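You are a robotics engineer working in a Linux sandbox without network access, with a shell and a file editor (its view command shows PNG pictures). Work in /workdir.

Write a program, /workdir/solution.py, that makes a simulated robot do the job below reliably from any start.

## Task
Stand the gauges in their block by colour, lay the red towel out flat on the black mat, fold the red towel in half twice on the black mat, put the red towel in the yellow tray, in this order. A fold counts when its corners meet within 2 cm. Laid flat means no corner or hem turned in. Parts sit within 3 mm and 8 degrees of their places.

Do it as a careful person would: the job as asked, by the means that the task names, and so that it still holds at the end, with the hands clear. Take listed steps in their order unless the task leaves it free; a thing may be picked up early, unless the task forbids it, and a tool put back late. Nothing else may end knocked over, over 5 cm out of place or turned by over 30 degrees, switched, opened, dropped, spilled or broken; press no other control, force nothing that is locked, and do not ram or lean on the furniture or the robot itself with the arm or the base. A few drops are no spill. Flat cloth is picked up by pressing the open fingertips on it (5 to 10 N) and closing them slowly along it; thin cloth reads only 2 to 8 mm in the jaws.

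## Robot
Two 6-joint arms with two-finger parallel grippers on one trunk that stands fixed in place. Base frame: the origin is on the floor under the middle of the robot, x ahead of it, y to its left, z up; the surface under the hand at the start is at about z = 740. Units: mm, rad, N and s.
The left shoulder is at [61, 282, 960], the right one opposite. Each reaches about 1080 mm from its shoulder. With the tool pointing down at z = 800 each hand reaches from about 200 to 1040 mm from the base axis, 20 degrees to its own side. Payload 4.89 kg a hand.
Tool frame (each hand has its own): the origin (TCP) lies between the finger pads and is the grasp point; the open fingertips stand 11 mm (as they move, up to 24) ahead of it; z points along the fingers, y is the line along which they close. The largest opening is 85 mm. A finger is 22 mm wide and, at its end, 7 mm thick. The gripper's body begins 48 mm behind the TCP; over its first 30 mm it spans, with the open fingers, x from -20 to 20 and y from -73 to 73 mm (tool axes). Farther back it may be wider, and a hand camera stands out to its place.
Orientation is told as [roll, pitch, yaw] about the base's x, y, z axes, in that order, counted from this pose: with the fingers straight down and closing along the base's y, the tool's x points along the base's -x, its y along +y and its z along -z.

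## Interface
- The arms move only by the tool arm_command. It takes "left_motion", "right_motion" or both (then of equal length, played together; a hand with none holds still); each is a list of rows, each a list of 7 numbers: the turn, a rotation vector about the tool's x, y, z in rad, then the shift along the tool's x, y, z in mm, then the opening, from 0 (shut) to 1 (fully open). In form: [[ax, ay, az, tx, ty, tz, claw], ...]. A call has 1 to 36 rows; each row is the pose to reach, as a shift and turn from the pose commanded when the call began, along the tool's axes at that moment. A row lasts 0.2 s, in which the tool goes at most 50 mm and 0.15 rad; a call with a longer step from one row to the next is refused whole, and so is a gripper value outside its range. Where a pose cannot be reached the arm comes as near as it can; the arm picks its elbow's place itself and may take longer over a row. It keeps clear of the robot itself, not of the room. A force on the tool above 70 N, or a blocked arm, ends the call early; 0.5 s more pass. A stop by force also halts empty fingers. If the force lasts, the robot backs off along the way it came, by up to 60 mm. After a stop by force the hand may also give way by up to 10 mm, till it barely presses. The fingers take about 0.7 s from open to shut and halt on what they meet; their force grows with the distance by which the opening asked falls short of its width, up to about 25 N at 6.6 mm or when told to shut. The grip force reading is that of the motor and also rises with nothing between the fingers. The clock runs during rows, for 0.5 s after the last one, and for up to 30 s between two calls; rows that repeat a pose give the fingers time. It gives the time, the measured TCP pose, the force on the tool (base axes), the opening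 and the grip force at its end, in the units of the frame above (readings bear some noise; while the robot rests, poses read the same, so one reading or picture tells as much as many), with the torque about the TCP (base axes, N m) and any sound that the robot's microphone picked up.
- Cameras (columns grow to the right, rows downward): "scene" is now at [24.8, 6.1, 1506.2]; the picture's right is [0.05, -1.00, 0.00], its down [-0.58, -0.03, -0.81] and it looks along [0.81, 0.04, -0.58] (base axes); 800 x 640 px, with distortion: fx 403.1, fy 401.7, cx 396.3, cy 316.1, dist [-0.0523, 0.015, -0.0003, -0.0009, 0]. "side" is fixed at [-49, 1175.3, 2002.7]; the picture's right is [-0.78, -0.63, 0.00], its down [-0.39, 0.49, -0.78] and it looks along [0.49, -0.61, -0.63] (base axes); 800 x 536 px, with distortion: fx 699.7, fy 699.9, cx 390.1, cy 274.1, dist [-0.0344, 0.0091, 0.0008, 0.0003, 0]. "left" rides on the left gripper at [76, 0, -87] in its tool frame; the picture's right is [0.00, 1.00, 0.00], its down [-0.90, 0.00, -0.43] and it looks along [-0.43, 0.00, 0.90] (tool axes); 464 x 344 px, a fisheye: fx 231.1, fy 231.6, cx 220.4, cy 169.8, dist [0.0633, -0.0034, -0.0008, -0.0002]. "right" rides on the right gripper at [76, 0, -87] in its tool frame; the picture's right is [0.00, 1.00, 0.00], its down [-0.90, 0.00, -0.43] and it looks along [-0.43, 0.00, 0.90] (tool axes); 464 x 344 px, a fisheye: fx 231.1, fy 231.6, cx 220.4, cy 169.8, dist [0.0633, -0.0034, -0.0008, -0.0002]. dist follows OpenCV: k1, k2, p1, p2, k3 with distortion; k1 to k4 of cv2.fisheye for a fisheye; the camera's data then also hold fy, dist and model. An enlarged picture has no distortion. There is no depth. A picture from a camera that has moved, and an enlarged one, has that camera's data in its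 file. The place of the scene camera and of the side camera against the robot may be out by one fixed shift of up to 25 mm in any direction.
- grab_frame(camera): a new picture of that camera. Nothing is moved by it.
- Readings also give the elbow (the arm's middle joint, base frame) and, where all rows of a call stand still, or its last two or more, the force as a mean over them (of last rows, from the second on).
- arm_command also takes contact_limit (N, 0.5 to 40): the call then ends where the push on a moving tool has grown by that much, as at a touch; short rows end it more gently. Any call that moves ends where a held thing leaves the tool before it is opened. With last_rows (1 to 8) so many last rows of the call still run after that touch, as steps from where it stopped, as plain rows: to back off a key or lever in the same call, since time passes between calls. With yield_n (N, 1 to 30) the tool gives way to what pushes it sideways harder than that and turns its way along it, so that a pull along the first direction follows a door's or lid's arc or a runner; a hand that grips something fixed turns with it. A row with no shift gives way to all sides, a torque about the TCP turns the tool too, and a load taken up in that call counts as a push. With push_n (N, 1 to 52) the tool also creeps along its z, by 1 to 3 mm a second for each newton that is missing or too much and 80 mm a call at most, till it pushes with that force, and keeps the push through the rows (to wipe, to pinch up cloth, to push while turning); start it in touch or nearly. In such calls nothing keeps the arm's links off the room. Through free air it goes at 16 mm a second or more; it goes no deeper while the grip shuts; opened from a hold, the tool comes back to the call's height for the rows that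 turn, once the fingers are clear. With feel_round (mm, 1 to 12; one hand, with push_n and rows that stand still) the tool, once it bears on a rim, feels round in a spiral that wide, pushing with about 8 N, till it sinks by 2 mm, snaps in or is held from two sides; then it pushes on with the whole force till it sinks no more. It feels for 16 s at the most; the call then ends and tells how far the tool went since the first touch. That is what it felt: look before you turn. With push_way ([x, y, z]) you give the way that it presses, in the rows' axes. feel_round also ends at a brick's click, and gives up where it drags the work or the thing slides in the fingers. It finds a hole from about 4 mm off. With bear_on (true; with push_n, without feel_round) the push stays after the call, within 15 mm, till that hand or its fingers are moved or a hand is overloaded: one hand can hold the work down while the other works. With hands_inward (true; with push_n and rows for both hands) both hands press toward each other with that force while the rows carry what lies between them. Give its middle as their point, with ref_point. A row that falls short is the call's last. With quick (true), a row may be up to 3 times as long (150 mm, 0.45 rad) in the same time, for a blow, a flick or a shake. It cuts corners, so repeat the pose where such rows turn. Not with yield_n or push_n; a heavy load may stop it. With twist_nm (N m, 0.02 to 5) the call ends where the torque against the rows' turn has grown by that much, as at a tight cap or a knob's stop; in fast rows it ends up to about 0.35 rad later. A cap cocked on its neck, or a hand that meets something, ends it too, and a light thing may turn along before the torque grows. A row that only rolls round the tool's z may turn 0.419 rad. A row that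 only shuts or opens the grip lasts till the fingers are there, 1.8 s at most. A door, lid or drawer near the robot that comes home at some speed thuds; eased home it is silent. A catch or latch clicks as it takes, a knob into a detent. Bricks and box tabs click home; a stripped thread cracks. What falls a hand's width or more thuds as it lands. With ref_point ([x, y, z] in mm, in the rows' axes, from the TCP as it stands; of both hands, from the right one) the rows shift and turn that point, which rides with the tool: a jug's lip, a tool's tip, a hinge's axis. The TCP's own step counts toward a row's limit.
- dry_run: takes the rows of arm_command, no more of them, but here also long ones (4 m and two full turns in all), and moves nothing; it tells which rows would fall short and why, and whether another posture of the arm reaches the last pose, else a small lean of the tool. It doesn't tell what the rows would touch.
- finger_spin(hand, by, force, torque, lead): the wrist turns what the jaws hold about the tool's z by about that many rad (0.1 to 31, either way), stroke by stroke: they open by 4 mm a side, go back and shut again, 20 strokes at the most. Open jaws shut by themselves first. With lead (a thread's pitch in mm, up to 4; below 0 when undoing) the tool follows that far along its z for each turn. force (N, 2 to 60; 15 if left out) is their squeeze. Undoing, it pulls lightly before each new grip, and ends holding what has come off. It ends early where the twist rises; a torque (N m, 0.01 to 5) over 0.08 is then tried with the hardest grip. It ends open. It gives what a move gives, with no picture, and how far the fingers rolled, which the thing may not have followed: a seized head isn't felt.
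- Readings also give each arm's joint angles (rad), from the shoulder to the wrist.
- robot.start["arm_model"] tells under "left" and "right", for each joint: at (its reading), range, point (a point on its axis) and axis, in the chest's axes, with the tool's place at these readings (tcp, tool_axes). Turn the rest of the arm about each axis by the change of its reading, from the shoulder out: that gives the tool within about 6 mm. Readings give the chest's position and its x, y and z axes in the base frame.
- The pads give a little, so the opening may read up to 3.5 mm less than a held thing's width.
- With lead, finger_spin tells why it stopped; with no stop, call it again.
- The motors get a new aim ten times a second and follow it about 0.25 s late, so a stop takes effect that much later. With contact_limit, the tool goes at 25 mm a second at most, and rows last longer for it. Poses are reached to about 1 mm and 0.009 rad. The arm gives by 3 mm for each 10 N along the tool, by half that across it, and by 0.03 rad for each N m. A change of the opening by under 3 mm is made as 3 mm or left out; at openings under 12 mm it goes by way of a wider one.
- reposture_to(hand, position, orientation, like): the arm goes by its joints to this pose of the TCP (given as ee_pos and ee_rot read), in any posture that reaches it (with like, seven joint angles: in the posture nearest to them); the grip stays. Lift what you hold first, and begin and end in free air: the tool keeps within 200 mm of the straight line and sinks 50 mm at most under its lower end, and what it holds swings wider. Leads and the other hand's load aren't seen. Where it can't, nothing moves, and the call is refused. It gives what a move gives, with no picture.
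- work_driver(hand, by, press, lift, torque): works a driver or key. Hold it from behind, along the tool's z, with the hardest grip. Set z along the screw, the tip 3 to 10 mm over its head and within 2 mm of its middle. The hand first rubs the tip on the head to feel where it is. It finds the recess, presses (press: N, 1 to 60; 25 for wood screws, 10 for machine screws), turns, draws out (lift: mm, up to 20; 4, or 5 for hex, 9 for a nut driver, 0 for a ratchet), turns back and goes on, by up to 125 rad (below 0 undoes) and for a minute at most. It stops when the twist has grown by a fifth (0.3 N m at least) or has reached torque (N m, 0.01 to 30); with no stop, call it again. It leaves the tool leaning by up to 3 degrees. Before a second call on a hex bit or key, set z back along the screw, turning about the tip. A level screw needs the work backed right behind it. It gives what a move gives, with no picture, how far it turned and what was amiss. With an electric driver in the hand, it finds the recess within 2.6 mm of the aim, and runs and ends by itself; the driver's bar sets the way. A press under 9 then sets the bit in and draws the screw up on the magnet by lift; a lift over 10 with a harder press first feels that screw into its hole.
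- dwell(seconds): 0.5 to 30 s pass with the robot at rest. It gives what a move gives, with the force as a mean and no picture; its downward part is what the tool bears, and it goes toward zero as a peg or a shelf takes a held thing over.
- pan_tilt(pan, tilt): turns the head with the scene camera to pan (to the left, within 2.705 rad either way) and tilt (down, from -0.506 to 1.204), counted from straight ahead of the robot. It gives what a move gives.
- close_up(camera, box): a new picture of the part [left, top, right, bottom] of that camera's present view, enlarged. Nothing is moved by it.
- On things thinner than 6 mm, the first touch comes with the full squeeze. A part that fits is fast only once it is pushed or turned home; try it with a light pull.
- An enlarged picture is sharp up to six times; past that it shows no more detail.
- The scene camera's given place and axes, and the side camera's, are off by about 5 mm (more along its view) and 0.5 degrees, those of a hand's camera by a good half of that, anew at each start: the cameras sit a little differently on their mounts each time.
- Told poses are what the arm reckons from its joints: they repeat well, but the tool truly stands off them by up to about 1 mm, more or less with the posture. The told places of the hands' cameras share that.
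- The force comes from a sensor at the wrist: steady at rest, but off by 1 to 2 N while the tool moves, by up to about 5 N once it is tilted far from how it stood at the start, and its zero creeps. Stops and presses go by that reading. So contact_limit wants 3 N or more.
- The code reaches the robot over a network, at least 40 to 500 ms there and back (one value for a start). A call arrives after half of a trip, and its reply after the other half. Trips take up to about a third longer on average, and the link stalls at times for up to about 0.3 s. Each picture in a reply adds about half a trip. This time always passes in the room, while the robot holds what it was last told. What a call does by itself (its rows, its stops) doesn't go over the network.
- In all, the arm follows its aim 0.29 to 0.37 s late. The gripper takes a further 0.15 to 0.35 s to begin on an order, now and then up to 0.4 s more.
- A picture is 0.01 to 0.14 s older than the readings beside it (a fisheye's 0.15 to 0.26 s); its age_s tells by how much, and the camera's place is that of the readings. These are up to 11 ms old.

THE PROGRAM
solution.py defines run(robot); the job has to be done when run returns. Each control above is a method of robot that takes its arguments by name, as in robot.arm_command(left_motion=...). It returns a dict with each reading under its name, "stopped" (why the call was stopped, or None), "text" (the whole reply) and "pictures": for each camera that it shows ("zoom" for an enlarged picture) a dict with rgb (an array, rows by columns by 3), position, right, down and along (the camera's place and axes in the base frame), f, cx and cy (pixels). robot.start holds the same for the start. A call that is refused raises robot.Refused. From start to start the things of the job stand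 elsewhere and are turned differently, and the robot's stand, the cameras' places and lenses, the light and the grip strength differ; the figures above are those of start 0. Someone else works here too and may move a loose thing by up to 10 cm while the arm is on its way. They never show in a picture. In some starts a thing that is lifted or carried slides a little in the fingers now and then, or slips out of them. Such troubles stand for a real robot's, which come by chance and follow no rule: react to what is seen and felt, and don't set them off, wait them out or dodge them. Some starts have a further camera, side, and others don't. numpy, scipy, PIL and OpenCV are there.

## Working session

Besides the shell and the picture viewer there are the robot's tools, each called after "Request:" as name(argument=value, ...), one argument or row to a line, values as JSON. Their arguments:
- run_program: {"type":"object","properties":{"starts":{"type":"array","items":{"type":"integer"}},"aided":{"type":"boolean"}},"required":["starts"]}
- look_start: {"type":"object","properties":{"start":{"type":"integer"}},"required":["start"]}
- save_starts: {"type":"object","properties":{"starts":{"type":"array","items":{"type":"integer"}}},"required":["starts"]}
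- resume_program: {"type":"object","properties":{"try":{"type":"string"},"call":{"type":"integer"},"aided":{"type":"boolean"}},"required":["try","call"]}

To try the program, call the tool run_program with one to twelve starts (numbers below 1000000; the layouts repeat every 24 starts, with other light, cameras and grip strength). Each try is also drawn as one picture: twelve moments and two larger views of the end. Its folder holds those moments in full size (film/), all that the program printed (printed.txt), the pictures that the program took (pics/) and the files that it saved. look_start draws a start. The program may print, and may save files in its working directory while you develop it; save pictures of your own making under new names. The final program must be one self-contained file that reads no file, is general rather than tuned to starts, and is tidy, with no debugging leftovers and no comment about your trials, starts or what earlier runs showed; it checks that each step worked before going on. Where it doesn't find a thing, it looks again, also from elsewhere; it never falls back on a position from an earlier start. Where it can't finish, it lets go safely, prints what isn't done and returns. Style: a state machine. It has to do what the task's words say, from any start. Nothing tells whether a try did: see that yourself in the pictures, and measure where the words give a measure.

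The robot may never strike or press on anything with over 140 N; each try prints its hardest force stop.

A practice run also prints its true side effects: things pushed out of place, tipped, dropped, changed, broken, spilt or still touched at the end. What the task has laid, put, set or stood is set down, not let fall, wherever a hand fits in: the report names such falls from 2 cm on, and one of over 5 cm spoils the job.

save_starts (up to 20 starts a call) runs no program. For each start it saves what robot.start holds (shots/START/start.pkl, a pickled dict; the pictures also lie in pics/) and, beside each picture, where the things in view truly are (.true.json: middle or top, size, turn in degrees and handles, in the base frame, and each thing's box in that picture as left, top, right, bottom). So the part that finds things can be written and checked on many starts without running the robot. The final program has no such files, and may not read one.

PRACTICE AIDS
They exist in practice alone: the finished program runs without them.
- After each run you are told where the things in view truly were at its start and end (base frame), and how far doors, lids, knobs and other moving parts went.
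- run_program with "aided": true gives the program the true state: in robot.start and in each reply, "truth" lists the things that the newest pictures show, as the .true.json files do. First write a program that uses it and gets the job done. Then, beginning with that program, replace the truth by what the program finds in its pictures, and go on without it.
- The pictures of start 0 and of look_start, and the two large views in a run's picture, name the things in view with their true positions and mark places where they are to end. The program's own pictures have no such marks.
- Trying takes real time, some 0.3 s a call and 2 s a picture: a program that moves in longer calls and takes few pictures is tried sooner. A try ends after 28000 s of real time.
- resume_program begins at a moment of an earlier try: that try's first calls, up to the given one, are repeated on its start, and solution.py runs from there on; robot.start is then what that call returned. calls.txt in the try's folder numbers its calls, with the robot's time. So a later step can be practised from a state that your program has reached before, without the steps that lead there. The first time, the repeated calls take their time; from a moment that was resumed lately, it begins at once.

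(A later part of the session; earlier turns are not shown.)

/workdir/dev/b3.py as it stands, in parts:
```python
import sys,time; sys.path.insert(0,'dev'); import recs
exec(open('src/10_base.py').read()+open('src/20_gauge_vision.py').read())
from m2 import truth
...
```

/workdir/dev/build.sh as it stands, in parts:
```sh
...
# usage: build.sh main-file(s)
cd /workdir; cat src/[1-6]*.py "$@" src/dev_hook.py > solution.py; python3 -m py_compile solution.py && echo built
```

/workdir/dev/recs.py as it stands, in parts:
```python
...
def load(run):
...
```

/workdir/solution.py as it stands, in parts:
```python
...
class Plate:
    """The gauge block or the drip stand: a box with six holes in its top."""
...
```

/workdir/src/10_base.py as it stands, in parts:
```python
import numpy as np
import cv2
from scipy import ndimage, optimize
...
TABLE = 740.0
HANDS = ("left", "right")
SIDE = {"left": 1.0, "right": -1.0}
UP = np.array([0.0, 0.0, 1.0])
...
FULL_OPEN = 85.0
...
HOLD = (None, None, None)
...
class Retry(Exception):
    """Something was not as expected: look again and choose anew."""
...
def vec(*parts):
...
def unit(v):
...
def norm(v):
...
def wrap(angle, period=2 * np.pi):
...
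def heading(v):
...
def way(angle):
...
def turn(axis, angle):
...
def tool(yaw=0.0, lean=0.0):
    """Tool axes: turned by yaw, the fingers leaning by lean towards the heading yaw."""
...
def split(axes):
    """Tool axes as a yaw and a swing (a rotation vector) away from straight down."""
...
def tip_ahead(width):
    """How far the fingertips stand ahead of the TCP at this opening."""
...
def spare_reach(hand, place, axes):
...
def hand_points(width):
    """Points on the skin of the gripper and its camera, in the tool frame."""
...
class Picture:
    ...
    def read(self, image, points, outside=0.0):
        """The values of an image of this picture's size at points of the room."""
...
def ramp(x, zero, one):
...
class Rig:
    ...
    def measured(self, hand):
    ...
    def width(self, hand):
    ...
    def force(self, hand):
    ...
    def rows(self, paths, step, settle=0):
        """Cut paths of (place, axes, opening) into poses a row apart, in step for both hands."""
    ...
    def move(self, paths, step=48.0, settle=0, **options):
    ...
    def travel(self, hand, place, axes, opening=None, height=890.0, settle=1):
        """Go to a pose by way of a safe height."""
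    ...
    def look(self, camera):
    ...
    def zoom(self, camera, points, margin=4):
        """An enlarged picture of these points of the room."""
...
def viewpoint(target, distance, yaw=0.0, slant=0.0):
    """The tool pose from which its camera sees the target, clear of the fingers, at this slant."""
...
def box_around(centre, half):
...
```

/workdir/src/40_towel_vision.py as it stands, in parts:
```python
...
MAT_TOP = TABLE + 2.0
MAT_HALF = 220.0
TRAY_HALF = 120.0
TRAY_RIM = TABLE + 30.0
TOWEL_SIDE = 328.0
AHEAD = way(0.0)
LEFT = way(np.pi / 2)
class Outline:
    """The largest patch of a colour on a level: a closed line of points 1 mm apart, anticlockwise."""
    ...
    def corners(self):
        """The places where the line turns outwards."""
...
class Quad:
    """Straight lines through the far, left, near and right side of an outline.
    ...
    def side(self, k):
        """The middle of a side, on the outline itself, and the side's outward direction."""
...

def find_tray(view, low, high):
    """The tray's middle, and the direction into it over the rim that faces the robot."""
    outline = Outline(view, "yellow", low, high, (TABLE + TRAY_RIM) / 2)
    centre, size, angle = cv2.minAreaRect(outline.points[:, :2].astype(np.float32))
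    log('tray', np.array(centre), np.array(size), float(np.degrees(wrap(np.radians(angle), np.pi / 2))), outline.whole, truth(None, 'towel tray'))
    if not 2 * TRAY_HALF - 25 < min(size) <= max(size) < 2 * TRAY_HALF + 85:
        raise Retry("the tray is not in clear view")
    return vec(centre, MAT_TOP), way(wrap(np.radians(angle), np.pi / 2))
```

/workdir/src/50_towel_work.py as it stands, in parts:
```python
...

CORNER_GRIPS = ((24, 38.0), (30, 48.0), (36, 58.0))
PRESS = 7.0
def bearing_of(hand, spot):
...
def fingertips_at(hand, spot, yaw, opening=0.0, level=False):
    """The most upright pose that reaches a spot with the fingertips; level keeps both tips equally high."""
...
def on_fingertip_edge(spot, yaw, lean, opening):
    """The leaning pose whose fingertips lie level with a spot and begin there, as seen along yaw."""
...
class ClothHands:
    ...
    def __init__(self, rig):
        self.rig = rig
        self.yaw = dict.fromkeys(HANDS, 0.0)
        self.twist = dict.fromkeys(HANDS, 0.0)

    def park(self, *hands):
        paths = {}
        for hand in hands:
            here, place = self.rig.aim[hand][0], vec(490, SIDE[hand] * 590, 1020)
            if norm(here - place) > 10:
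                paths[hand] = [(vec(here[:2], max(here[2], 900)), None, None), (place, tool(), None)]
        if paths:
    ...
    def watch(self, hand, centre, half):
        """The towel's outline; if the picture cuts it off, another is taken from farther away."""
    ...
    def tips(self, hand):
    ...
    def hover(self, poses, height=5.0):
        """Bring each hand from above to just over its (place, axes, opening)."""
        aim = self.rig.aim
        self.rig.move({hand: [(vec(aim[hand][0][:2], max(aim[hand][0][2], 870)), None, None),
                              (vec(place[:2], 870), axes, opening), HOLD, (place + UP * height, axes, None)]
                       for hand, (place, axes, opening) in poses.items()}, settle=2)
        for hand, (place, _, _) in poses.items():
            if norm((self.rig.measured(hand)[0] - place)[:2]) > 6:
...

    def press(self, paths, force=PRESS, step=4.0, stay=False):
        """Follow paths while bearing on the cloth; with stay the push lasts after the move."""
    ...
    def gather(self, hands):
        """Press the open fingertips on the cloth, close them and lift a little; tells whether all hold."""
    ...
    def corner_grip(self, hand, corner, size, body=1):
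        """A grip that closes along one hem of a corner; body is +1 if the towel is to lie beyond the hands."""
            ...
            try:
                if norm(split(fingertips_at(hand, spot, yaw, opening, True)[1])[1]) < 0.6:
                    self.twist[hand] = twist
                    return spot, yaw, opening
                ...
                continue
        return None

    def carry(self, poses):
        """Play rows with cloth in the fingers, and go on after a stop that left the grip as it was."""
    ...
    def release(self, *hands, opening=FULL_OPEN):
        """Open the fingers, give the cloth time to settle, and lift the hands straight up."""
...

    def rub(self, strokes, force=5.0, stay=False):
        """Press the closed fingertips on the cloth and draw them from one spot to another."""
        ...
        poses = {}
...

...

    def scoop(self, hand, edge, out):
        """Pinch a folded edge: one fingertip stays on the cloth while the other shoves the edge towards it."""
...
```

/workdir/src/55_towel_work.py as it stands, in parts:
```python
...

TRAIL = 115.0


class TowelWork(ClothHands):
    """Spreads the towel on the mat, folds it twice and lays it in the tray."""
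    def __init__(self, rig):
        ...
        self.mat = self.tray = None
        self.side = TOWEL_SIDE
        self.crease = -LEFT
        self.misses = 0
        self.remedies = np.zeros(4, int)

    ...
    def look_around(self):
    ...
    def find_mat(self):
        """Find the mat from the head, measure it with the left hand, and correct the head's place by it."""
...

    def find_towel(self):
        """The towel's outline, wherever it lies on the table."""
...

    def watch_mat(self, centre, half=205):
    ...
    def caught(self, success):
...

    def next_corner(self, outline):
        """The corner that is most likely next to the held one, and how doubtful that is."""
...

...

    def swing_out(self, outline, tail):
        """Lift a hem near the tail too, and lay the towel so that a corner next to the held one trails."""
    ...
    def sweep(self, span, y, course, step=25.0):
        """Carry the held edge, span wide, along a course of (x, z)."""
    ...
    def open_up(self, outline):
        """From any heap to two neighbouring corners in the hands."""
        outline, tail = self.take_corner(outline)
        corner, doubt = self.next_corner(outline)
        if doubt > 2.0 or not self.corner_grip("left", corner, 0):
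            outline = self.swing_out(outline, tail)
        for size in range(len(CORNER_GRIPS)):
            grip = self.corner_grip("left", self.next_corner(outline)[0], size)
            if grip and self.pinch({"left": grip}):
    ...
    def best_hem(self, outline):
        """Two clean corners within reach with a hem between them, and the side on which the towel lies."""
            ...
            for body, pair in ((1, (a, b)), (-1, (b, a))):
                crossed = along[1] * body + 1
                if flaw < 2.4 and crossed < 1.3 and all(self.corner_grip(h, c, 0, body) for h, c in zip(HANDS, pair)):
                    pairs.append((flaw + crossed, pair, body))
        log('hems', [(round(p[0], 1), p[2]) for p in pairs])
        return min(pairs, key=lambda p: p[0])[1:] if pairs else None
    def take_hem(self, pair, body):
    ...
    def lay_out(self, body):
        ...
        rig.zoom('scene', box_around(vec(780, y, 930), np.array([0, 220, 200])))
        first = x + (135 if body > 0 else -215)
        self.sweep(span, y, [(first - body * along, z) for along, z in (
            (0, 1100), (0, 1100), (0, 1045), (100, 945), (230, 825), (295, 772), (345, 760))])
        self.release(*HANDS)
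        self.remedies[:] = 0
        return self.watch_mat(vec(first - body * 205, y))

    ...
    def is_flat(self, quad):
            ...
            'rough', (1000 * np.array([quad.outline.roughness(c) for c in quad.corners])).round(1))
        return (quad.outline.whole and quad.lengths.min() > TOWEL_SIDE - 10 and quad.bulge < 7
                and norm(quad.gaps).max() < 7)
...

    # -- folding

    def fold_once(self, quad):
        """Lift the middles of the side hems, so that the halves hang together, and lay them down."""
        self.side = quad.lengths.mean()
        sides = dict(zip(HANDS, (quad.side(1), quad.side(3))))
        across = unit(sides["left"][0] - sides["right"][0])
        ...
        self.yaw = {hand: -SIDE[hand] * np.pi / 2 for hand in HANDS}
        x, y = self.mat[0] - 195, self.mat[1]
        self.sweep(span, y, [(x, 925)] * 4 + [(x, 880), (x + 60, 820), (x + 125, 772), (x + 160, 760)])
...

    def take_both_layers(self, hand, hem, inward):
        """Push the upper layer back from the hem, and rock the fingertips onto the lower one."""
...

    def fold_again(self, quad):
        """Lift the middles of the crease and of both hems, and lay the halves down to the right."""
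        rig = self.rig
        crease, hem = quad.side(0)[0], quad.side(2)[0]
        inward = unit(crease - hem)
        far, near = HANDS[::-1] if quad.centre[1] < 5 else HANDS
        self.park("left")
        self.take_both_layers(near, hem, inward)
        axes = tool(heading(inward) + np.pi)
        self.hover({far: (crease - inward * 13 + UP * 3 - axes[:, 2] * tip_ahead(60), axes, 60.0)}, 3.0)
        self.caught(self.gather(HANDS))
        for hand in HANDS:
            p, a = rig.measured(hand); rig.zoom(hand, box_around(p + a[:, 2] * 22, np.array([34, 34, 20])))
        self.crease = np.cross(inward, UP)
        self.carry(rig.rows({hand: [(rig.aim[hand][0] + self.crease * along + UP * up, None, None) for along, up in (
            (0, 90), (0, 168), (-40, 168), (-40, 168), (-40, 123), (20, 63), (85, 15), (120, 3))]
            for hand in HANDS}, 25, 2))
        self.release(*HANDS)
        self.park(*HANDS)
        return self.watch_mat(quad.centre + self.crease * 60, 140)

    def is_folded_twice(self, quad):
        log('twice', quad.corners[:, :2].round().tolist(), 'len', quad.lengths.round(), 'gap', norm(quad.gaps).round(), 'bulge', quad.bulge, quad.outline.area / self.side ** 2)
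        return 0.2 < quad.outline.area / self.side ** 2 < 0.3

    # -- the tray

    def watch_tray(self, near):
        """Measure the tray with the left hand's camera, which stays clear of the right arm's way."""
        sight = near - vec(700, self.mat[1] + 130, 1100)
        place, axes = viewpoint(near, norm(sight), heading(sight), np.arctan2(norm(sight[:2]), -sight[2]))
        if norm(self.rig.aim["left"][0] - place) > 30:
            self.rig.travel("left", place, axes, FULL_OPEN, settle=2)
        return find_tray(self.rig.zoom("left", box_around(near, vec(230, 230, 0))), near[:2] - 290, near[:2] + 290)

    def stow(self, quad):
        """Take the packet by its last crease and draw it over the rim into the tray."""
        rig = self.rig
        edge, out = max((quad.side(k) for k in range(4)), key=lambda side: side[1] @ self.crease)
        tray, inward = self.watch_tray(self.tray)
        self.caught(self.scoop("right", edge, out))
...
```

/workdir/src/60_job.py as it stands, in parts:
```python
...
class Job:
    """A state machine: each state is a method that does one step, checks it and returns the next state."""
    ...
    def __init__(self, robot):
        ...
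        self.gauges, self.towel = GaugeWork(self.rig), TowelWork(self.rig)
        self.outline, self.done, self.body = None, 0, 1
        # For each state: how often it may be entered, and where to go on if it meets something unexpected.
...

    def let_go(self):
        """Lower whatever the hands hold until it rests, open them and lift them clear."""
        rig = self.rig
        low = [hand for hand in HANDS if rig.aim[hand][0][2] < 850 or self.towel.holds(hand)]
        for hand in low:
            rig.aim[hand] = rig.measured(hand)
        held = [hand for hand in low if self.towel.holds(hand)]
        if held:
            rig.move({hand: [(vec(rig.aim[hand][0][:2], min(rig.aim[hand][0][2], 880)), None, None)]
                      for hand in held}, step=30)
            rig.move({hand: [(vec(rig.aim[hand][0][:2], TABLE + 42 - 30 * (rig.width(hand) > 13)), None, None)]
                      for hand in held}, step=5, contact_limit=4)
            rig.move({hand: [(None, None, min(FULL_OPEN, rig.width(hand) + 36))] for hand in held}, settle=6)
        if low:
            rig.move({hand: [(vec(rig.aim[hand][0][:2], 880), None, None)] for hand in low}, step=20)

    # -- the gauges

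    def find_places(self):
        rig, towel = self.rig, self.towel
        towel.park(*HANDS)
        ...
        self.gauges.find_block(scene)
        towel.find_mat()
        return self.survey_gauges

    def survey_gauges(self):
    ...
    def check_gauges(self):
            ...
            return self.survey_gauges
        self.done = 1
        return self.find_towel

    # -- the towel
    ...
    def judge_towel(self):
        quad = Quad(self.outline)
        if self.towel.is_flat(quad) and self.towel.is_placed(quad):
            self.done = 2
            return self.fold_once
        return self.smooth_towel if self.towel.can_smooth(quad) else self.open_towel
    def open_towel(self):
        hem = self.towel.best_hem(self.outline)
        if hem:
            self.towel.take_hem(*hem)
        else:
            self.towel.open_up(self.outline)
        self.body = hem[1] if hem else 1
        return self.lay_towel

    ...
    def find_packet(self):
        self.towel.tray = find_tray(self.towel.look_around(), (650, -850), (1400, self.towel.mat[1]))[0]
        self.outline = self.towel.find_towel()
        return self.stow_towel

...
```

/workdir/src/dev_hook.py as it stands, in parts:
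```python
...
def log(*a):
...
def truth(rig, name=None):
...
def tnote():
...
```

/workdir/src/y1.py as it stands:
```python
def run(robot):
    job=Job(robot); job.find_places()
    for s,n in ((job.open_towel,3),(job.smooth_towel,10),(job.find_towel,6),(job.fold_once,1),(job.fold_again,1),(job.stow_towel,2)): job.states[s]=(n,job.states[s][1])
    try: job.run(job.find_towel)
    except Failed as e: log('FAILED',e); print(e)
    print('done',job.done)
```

```bash
cd /workdir; python3 - <<'E'
import re
def sub(f,a,b,n=1):
    s=open(f).read(); assert s.count(a)>=1,(f,a); open(f,'w').write(s.replace(a,b) if n==0 else s.replace(a,b,n))
def cut(f,a,b,new):
    s=open(f).read(); i=s.index(a); j=s.index(b,i) if b else len(s); open(f,'w').write(s[:i]+new+s[j:])
V,H,W,J='src/40_towel_vision.py','src/50_towel_work.py','src/55_towel_work.py','src/60_job.py'
cut(V,'def find_tray',None,'''class Tray:
    """The yellow tray: its middle, and the direction into it over the rim that faces the robot."""

    def __init__(self, view, low, high):
        outline = Outline(view, "yellow", low, high, (TABLE + TRAY_RIM) / 2)
        centre, size, angle = cv2.minAreaRect(outline.points[:, :2].astype(np.float32))
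        log('tray', np.array(centre), np.array(size), float(np.degrees(wrap(np.radians(angle), np.pi / 2))), outline.whole, (truth(None, 'towel tray') or {}).get('top'))
        if not 2 * TRAY_HALF - 25 < min(size) <= max(size) < 2 * TRAY_HALF + 85:
            raise Retry("the tray is not in clear view")
        self.centre, self.inward = vec(centre, MAT_TOP), way(wrap(np.radians(angle), np.pi / 2))

    def spread(self, points):
        """How far points lie from the middle, counted towards the nearest rim."""
        return abs((points - self.centre) @ turn(UP, heading(self.inward)))[..., :2].max(-1)

    def distance(self, points):
        """Distance of points from the rim."""
        return np.hypot(np.maximum(abs(self.spread(points) - TRAY_HALF) - 4, 0),
                        np.maximum(points[..., 2] - TRAY_RIM, 0))
''')
sub(H,'CORNER_GRIPS = ((24, 38.0), (30, 48.0), (36, 58.0))','CORNER_GRIPS = ((29, 48.0), (34, 56.0), (24, 38.0))')
sub(H,'''        self.twist = dict.fromkeys(HANDS, 0.0)

''','''        self.twist = dict.fromkeys(HANDS, 0.0)
        self.obstacles = {}

    def has_room(self, place, axes, opening):
        points = hand_points(opening) @ axes.T + place
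        return all(thing.distance(points).min() > 4 for thing in self.obstacles.values())

''')
sub(H,'''        aim = self.rig.aim
        self.rig.move({hand: [(vec(aim''','''        if not all(self.has_room(*pose) for pose in poses.values()):
            raise Retry("there is no room for a hand at the towel")
        aim = self.rig.aim
        self.rig.move({hand: [(vec(aim''')
cut(H,'''            try:
                if norm(split(fingertips_at''','''        return None

    def carry''','''            try:
                place, axes = fingertips_at(hand, spot, yaw, opening, True)
            except Retry:
                continue
            if norm(split(axes)[1]) < 0.6 and self.has_room(place, axes, opening):
                self.twist[hand] = twist
                return spot, yaw, opening
''')
cut(H,'    def rub(','    def scoop','''    def rub(self, strokes):
        """Press the closed fingertips on the cloth and draw them from one spot to another."""
        rig, poses = self.rig, {}
        for hand, (start, end) in strokes.items():
            far = max((start, end), key=lambda spot: norm(spot[:2] - (60, 420 * SIDE[hand])))
            place, axes = fingertips_at(hand, far, bearing_of(hand, far), 0.0, True)
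            poses[hand] = (place + start - far, axes, 0.0)
        self.hover(poses)
        self.press({hand: [HOLD] * 6 + [(rig.aim[hand][0] + end - start, None, None)] + [HOLD] * 2
                    for hand, (start, end) in strokes.items()}, 5.0, 6.0)
        rig.move({hand: [(rig.aim[hand][0] + UP * 15, None, None), (rig.aim[hand][0] + UP * 80, None, 30.0)]
                  for hand in strokes}, step=30)

''')
sub(W,'TRAIL = 115.0','''TRAIL = 115.0
# The way of the fingertips that lays down a towel hanging double, as (onwards, height above the mat):
# the hems slide from their first touch on, so that none turns under.
FOLD_COURSE = ((0, 175), (0, 175), (0, 151), (40, 138), (78, 119), (116, 88), (152, 50), (178, 26), (200, 18))''')
sub(W,'''        self.side = TOWEL_SIDE
        self.crease = -LEFT
        self.misses = 0
        self.remedies = np.zeros(4, int)''','''        self.crease = -LEFT
        self.misses = self.pulls = 0
        self.hem_helps = True''')
sub(W,'''    def find_towel(self):''','''    def find_tray(self):
        """Find the tray from the head; the hands have to be parked."""
        self.obstacles["tray"] = self.tray = Tray(self.rig.look("scene"), (650, -850), (1400, self.mat[1]))

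    def find_towel(self):''')
cut(W,'    def next_corner','    def swing_out','''    def next_corner(self, outline, trailing=None):
        """The corner that is most likely next to the held one, and how doubtful that is."""
        held = self.tips("right")

        def doubt(corner):
            reach = held - corner.place
            astray = 0 if trailing is None else 10 * max(0.0, 0.6 + unit(reach) @ trailing)
            return (corner.flaw + abs(norm(reach[:2]) - TOWEL_SIDE + 25) / 25
                    + norm(corner.sides - unit(reach)).min() / 0.4 + astray)
        corner = min(outline.corners(), key=doubt)
        log('next corner', corner.place, corner.flaw, doubt(corner), norm(held - corner.place))
        return corner, doubt(corner)

''')
sub(W,'''        corner, doubt = self.next_corner(outline)
        if doubt > 2.0 or not self.corner_grip("left", corner, 0):
            outline = self.swing_out(outline, tail)
''','''        (corner, doubt), trailing = self.next_corner(outline), None
        if doubt > 2.0 or not self.corner_grip("left", corner, 0):
            outline, trailing = self.swing_out(outline, tail), -AHEAD
''')
sub(W,'self.next_corner(outline)[0], size)','self.next_corner(outline, trailing)[0], size)')
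sub(W,'''                crossed = along[1] * body + 1
''','''                crossed = along[1] * body + 1
                if outline.area < 0.7 * TOWEL_SIDE ** 2 and (body < 0 or crossed > 0.3):
                    continue
''')
sub(W,'''        first = x + (135 if body > 0 else -215)
        self.sweep(span, y, [(first - body * along, z) for along, z in (
            (0, 1100), (0, 1100), (0, 1045), (100, 945), (230, 825), (295, 772), (345, 760))])
        self.release(*HANDS)
        self.remedies[:] = 0
        return self.watch_mat(vec(first - body * 205, y))''','''        first = x + (160 if body > 0 else -215)
        self.sweep(span, y, [(first - body * along, z) for along, z in (
            (0, 1090), (0, 1090), (0, 1045), (45, 1024), (130, 950), (250, 828), (310, 774), (360, 760))])
        self.release(*HANDS)
        self.pulls = 0
        return self.watch_mat(vec(first - body * 215, y))''')
cut(W,'        return (quad.outline.whole and quad.lengths.min()','    # -- folding','''        return (quad.outline.whole and quad.outline.area > 0.975 * TOWEL_SIDE ** 2
                and quad.lengths.min() > TOWEL_SIDE - 9 and quad.bulge < 9 and norm(quad.gaps).max() < 7.5)

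    def is_placed(self, quad):
        return (abs(quad.yaw) < 0.3 and abs(quad.corners - self.mat)[:, :2].max() < MAT_HALF - 6
                and quad.centre[0] < self.mat[0] + 25)

    def can_smooth(self, quad):
        """Whether drawing the towel to and fro along the mat may be enough to flatten it."""
        missing = abs(quad.missing() @ turn(UP, quad.yaw))
        return (quad.outline.area > 0.84 * TOWEL_SIDE ** 2 and self.pulls < 4 and abs(quad.yaw) < 0.25
                and abs(quad.corners - self.mat)[:, 1].max() < MAT_HALF - 6
                and missing[:, 0].max() < 60 and missing[:, 1].max() < (40, 25, 18, 14)[self.pulls])

    def smooth(self, quad):
        """Press on two corners and draw the towel over the mat, which turns out what lies under it."""
        onwards = quad.centre[0] < self.mat[0] - 15
        shift = way(quad.yaw) * np.clip(self.mat[0] + (14 if onwards else -42) - quad.centre[0], -100, 100)
        ends = quad.corners[[0, 3] if onwards else [1, 2]] - quad.gaps[[0, 3] if onwards else [1, 2]]
        spread = unit(ends[0] - ends[1]) * np.clip((TOWEL_SIDE - norm(ends[0] - ends[1])) / 2, 1, 10)
        starts = ends + unit(quad.centre - ends) * 24
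        log('smooth', shift, spread, quad.missing()[:, :2].round().tolist())
        self.pulls += 1
        self.rub({hand: (start, start + shift + spread * SIDE[hand]) for hand, start in zip(HANDS, starts)})
        return self.watch_mat(quad.centre + shift)

''')
sub(W,'''        self.side = quad.lengths.mean()
''','')
cut(W,'        x, y = self.mat[0] - 195','    def take_both','''        x, y = self.mat[0] - 232, self.mat[1]
        self.sweep(span, y, [(x, 925)] + [(x + along, MAT_TOP + up) for along, up in FOLD_COURSE])
        self.release(*HANDS)
        return self.watch_mat(vec(x + 140, y), 160)

    def is_folded_once(self, quad):
        log('once', terr(1), quad.corners[:, :2].round().tolist(), 'len', quad.lengths.round(), 'gap', norm(quad.gaps).round(), 'bulge', quad.bulge)
        return (abs(quad.lengths[[1, 3]] - TOWEL_SIDE / 2 - 3).max() < 9 and quad.bulge < 11
                and abs(quad.lengths[[0, 2]] - TOWEL_SIDE - 2).max() < 12)

''')
cut(W,'    def fold_again',None,'''    def fold_again(self, quad):
        """Lift the middles of the crease and of both hems, and lay the halves down to the right."""
        rig = self.rig
        crease, hem = quad.side(0)[0], quad.side(2)[0]
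        inward = unit(crease - hem)
        self.crease = np.cross(inward, UP)
        axes = tool(heading(inward) + np.pi)
        place = crease - inward * 13 + UP * 3 - axes[:, 2] * tip_ahead(60)

        def ease(option):
            hand, lead = option
            spare = min(spare_reach(hand, place + self.crease * (along - lead) + UP * up, axes)
                        for along, up in FOLD_COURSE + ((lead, 175),))
            return min(spare, 15) - abs(lead - 120) / 50
        far, lead = max(((hand, lead) for hand in HANDS for lead in range(50, 210, 10)), key=ease)
        log('fold plan', far, lead, ease((far, lead)))
        self.park("left")
        self.take_both_layers(HANDS[far == "left"], hem, inward)
        self.hover({far: (place, axes, 60.0)}, 3.0)
        self.caught(self.gather(HANDS))
        for hand in HANDS:
            p, a = rig.measured(hand); rig.zoom(hand, box_around(p + a[:, 2] * 22, np.array([34, 34, 20])))
        feet = {hand: rig.aim[hand][0] + UP * (MAT_TOP - self.tips(hand)[2]) for hand in HANDS}
        self.carry(rig.rows({hand: [(feet[hand] + UP * up, None, None) for up in (100, 180)] for hand in HANDS}, 25, 2))
        log('hanging', tnote(), [rig.force(h) for h in HANDS])
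        rig.zoom('scene', box_around(vec(quad.centre[:2], 860), np.array([100, 100, 130])))
        self.carry(rig.rows({hand: [(feet[hand] + self.crease * (along - lead) + UP * up, None, None)
                                    for along, up in FOLD_COURSE] for hand in HANDS}, 25, 2))
        log('laid', tnote())
        self.release(*HANDS)
        self.park(*HANDS)
        return self.watch_mat(quad.centre + self.crease * (135 - lead), 140)

    def is_folded_twice(self, quad):
        log('twice', terr(2), quad.corners[:, :2].round().tolist(), 'len', quad.lengths.round(), 'gap', norm(quad.gaps).round(), 'bulge', quad.bulge, round(quad.outline.area / TOWEL_SIDE ** 2, 3))
        return (0.235 < quad.outline.area / TOWEL_SIDE ** 2 < 0.28 and quad.bulge < 18
                and abs(quad.lengths - TOWEL_SIDE / 2 - 4).max() < 16)

    # -- the tray

    def watch_tray(self):
        """Measure the tray with the left hand's camera, which stays clear of the right arm's way."""
        near = self.tray.centre
        sight = near - vec(700, self.mat[1] + 130, 1100)
        place, axes = viewpoint(near, norm(sight), heading(sight), np.arctan2(norm(sight[:2]), -sight[2]))
        if norm(self.rig.aim["left"][0] - place) > 30:
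            self.rig.travel("left", place, axes, FULL_OPEN, settle=2)
        view = self.rig.zoom("left", box_around(near, vec(230, 230, 0)))
        self.obstacles["tray"] = self.tray = Tray(view, near[:2] - 290, near[:2] + 290)
        return self.tray.centre, self.tray.inward

    def stow(self, quad):
        """Take the packet by its last crease and draw it over the rim into the tray."""
        rig = self.rig
        edge, out = max((quad.side(k) for k in range(4)), key=lambda side: side[1] @ self.crease)
        tray, inward = self.watch_tray()
        self.caught(self.scoop("right", edge, out))
        twist = wrap(self.yaw["right"] - heading(out))

        def pose(spot, ahead):
            return fingertips_at("right", spot, heading(ahead) + twist)

        def draw(course, step):
            self.carry(rig.rows({"right": [(*pose(*point), None) for point in course]}, step, 2))
            self.crease = course[-1][1]

        first, last = self.tips("right") - out * TRAIL, tray - inward * (TRAY_HALF + 25 + TRAIL)
        if (first - last) @ inward < 30 or abs(np.cross(first - last, inward)[2]) > 100:
            bow, t = norm((last - first)[:2]) * 0.4, np.linspace(0, 1, 191)[:, None]
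            curve = ((1 - t) ** 3 * first + 3 * (1 - t) ** 2 * t * (first + out * bow)
                     + 3 * (1 - t) * t ** 2 * (last - inward * bow / 2) + t ** 3 * last) * [1, 1, 0]
            aheads = unit(np.gradient(curve, axis=0))[10::10]
            spots = curve[10::10] + aheads * TRAIL
            spots[:, 2] = MAT_TOP + 20 + 40 * ramp(norm(spots - spots[-1]), 70, 0)
            draw(list(zip(spots, aheads)), 20)
            log('at rim', terr(2), tnote())
            before = tray
            tray, inward = self.watch_tray()
            if norm(tray - before) > 15:
                draw([(tray - inward * along + UP * 60, inward) for along in (TRAY_HALF + 70, TRAY_HALF + 25)], 20)
        depth = min(55.0, 1062 - norm(tray[:2] - (60, -420)))
        done = (self.tips("right") - tray) @ inward
        draw([(tray + inward * along + UP * up, inward)
              for along, up in ((-90, 63), (-30, 43), (depth - 30, 28), (depth, 20)) if along > min(done, depth - 1)], 15)
        log('in tray', depth, terr(2), tnote())
        self.release("right", opening=36.0)
        self.park("left")
        return self.watch("right", tray, 165)

    def is_stowed(self, outline):
        quad = Quad(outline)
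        log('stowed', terr(2), self.tray.spread(outline.points).max(), 'len', quad.lengths.round(), 'gap', norm(quad.gaps).round(), 'bulge', quad.bulge, round(outline.area / TOWEL_SIDE ** 2, 3))
        return self.tray.spread(outline.points).max() < TRAY_HALF + 12
''')
cut(J,'    def let_go','    # -- the gauges','''    def let_go(self):
        """Lower whatever the hands may hold until it rests, open them and lift them clear."""
        rig = self.rig
        rig.aim = {hand: rig.measured(hand) for hand in HANDS}
        shut = [hand for hand in HANDS if rig.opening[hand] == 0]
        high = [hand for hand in shut if rig.aim[hand][0][2] > 820]
        if high:
            shift = AHEAD * max(0.0, 730 - min(rig.aim[hand][0][0] for hand in high))
            rig.move({hand: [(rig.aim[hand][0] + shift, None, None),
                             (vec((rig.aim[hand][0] + shift)[:2], min(rig.aim[hand][0][2], 880)), None, None)]
                      for hand in high}, step=30)
        if shut:
            rig.move({hand: [(vec(rig.aim[hand][0][:2], TABLE + 42 - 30 * (rig.width(hand) > 13)), None, None)]
                      for hand in shut}, step=5, contact_limit=4)
            rig.move({hand: [(None, None, min(FULL_OPEN, rig.width(hand) + 36))] for hand in shut}, settle=6)
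        low = [hand for hand in HANDS if rig.aim[hand][0][2] < 850]
        if low:
            rig.move({hand: [(vec(rig.aim[hand][0][:2], 880), None, None)] for hand in low}, step=20)

''')
sub(J,'''        towel.find_mat()
''','''        towel.find_mat()
        towel.obstacles["block"] = self.gauges.block
''')
sub(J,'''        self.done = 1
        return self.find_towel
''','''        self.towel.obstacles.update(self.gauges.gauges)
        if self.gauges.stand:
            self.towel.obstacles["stand"] = self.gauges.stand
        self.done = 1
        return self.find_towel
''')
sub(J,'''        hem = self.towel.best_hem(self.outline)
        if hem:
            self.towel.take_hem(*hem)
        else:
            self.towel.open_up(self.outline)
        self.body = hem[1] if hem else 1
''','''        hem = self.hem_tries < 2 and self.towel.best_hem(self.outline)
        if hem:
            self.towel.take_hem(*hem)
        else:
            self.towel.open_up(self.outline)
        self.body, self.hem_tries = (hem[1], self.hem_tries + 1) if hem else (1, 0)
''')
sub(J,'self.outline, self.done, self.body = None, 0, 1','self.outline, self.done, self.body, self.hem_tries = None, 0, 1, 0')
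sub(W,'''        self.hem_helps = True''','')
sub(J,'''        quad = Quad(self.outline)
        self.outline = self.towel.place(quad) if self.towel.is_flat(quad) else self.towel.smooth(quad)
''','''        self.outline = self.towel.smooth(Quad(self.outline))
''')
sub(J,'''            self.done = 2
''','''            self.done, self.hem_tries = 2, 0
''')
sub(J,'''        self.towel.tray = find_tray(self.towel.look_around(), (650, -850), (1400, self.towel.mat[1]))[0]
        self.outline = self.towel.find_towel()
        return self.stow_towel''','''        self.towel.park(*HANDS)
        self.towel.find_tray()
        self.outline = self.towel.find_towel()
        return self.stow_towel if self.towel.is_folded_twice(Quad(self.outline)) else self.judge_towel''')
sub(J,'''        self.done = 1
        self.outline = self.towel.find_towel()
''','''        self.done = 1
        self.outline = self.towel.find_towel()
''')
open('src/dev_hook.py','a').write('''def terr(n):
    t = truth(None, 'red towel')
    if not t: return ''
    c = np.array(t['own_corners'], float); d = norm(c[:, None] - c[None])
    return f"ERR{n}={d.max() if n == 2 else min(max(d[0,1],d[2,3]),max(d[0,3],d[1,2])):.0f}"
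''')
open('src/y1.py','w').write('''class _Late(Exception): pass
def run(robot):
    job=Job(robot); job.find_places()
    for s in job.states: job.states[s]=(99,job.states[s][1])
    job.towel.obstacles['gauges']=g=Plate('g',(42,65),70,[0]); g.top[:2]=job.gauges.block.top[:2]; g.yaw=job.gauges.block.yaw
    job.towel.park(*HANDS); job.towel.find_tray()
    op=job.open_towel
    def open_towel():
        if _time.time()-_T0>LIMIT: raise _Late()
        return op()
    job.open_towel=open_towel; job.states[open_towel]=job.states[op]
    try:
        while True: job.run(job.find_towel); log('CYCLE DONE')
    except Failed as e: log('FAILED',e); print(e)
    except _Late: pass
LIMIT=1900
''')
E
dev/build.sh src/y1.py; python3 -m pyflakes solution.py 2>/dev/null | head; grep -n "self.side\|remedies\|\.lift(" solution.py
cat > dev/r2.py <<'E'
exec(''.join(open(f'/workdir/src/{f}').read() for f in ('10_base.py','40_towel_vision.py','50_towel_work.py','55_towel_work.py')))
import json,glob
for s in (0,1,3,4,6,17,7):
    t=json.load(open(glob.glob(f'/workdir/shots/{s}/pics/*scene*.true.json')[0])); t=t['things'] if isinstance(t,dict) else t
    tr=[x for x in t if x['name']=='towel tray'][0]; c=vec(tr['top'][:2],742)+(7,-5,0); a=wrap(np.radians(tr['yaw']),np.pi/2)
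    d=min(55.0, 1062 - norm(c[:2] - (60, -420)))
    print(s,d,norm(split(fingertips_at('right',c+way(a)*d+UP*20,a+np.pi/2)[1])[1]), end=' | ')
    for d in range(20,70,2):
        try: l=norm(split(fingertips_at('right',c+way(a)*d+UP*20,a+np.pi/2)[1])[1])
        except Retry: print('max',d-2,l, norm((c+way(a)*(d-2))[:2]-(60,-420))); break
    else: print()
for my in (-70,-20,30,80,130):
    axes=tool(np.pi); place=vec(842-13,my,746)-axes[:,2]*tip_ahead(60); cr=-LEFT
    def ease(o):
        hand,lead=o
        return min(min(spare_reach(hand, place + cr * (along - lead) + UP * up, axes) for along, up in FOLD_COURSE + ((lead, 175),)),15)-abs(lead-120)/50
    o=max(((hand, lead) for hand in HANDS for lead in range(50, 210, 10)), key=ease); near=HANDS[o[0]=='left']
    p,a=on_fingertip_edge(vec(690,my,748),0,0.5,0)
    print(my,o,ease(o),min(spare_reach(near,p+cr*(al-o[1])+UP*up,a) for al,up in FOLD_COURSE))
    for h in HANDS:
        for b,x in ((1,1010),(-1,995)): print(round(norm(split(fingertips_at(h,vec(x,my+SIDE[h]*145,1090 if b>0 else 760),heading(AHEAD*b-LEFT*SIDE[h])-SIDE[h]*b*np.pi/4)[1])[1]),2),end=' ')
    print()
E
python3 dev/r2.py
```

```text
built
1183:        self.sides = np.array([a, b])
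0 55.0 0.3599999999989781 | 
1 27.264768165304986 0.7199999999989082 | max 48 0.9999999999988115 1082.7350528956183
3 24.506867492608308 0.7199999999989081 | max 48 0.959999999998828 1082.006410955788
4 41.992156892899175 0.719999999998908 | max 62 0.959999999998828 1081.470357981443
6 33.78358309157511 0.7199999999989081 | max 54 0.9599999999988281 1082.1357790260483
17 31.422491997811903 0.7199999999989081 | max 54 0.9999999999988116 1083.0890546736946
7 46.15306271072507 0.719999999998908 | max 66 0.9599999999988281 1081.8421865786527
-70 ('right', 90) 6.541689420355091 130.82461855603162
0.68 0.36 0.52 0.2 
-20 ('left', 150) 8.514495878369667 148.29799122594193
0.64 0.28 0.6 0.24 
30 ('left', 120) 15.0 133.8404344822851
0.56 0.24 0.64 0.28 
80 ('left', 70) 14.0 133.8404344822851
0.52 0.16 0.72 0.36 
130 ('left', 50) 5.74168942035509 111.71140036129009
0.48 0.16 0.8 0.44 
```

```bash
cd /workdir; python3 - <<'E'
exec(open('/dev/stdin').read()) if False else None
def sub(f,a,b):
    s=open(f).read(); assert s.count(a)>=1,(f,a); open(f,'w').write(s.replace(a,b,1))
W='src/55_towel_work.py'
sub(W,'''        axes = tool(heading(inward) + np.pi)
        place = crease - inward * 13 + UP * 3 - axes[:, 2] * tip_ahead(60)

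        def ease(option):
            hand, lead = option
            spare = min(spare_reach(hand, place + self.crease * (along - lead) + UP * up, axes)
                        for along, up in FOLD_COURSE + ((lead, 175),))
            return min(spare, 15) - abs(lead - 120) / 50
        far, lead = max(((hand, lead) for hand in HANDS for lead in range(50, 210, 10)), key=ease)
        log('fold plan', far, lead, ease((far, lead)))
''','''        place = crease - inward * 13 + UP * (3 + tip_ahead(60))

        def ease(option):
            hand, lead, askew = option
            spare = min(spare_reach(hand, place + self.crease * (along - lead) + UP * up,
                                    tool(heading(-inward) + askew)) for along, up in FOLD_COURSE[1::2] + ((lead, 18), (200, 18)))
            return min(spare, 12) - abs(lead - 120) / 50 - abs(askew) * 40
        far, lead, askew = max(itertools.product(HANDS, range(50, 210, 15), (0, 0.08, -0.08, 0.16, -0.16)), key=ease)
        log('fold plan', far, lead, askew, ease((far, lead, askew)))
''')
sub(W,'self.hover({far: (place, axes, 60.0)}, 3.0)','self.hover({far: (place, tool(heading(-inward) + askew), 60.0)}, 3.0)')
sub(W,'min(55.0, 1062 - norm','min(50.0, 1070 - norm')
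sub('src/10_base.py','import numpy as np\n','import itertools\n\nimport numpy as np\n')
E
cat > dev/ed.py <<'E'
def sub(f,a,b):
    f=F.get(f,f); s=open(f).read(); assert s.count(a)>=1,(f,a); open(f,'w').write(s.replace(a,b,1))
def cut(f,a,b,new):
    f=F.get(f,f); s=open(f).read(); i=s.index(a); j=s.index(b,i) if b else len(s); open(f,'w').write(s[:i]+new+s[j:])
F=dict(B='src/10_base.py',GV='src/20_gauge_vision.py',G='src/30_gauge_work.py',V='src/40_towel_vision.py',H='src/50_towel_work.py',W='src/55_towel_work.py',J='src/60_job.py')
E
dev/build.sh src/y1.py
```

```text
built
```

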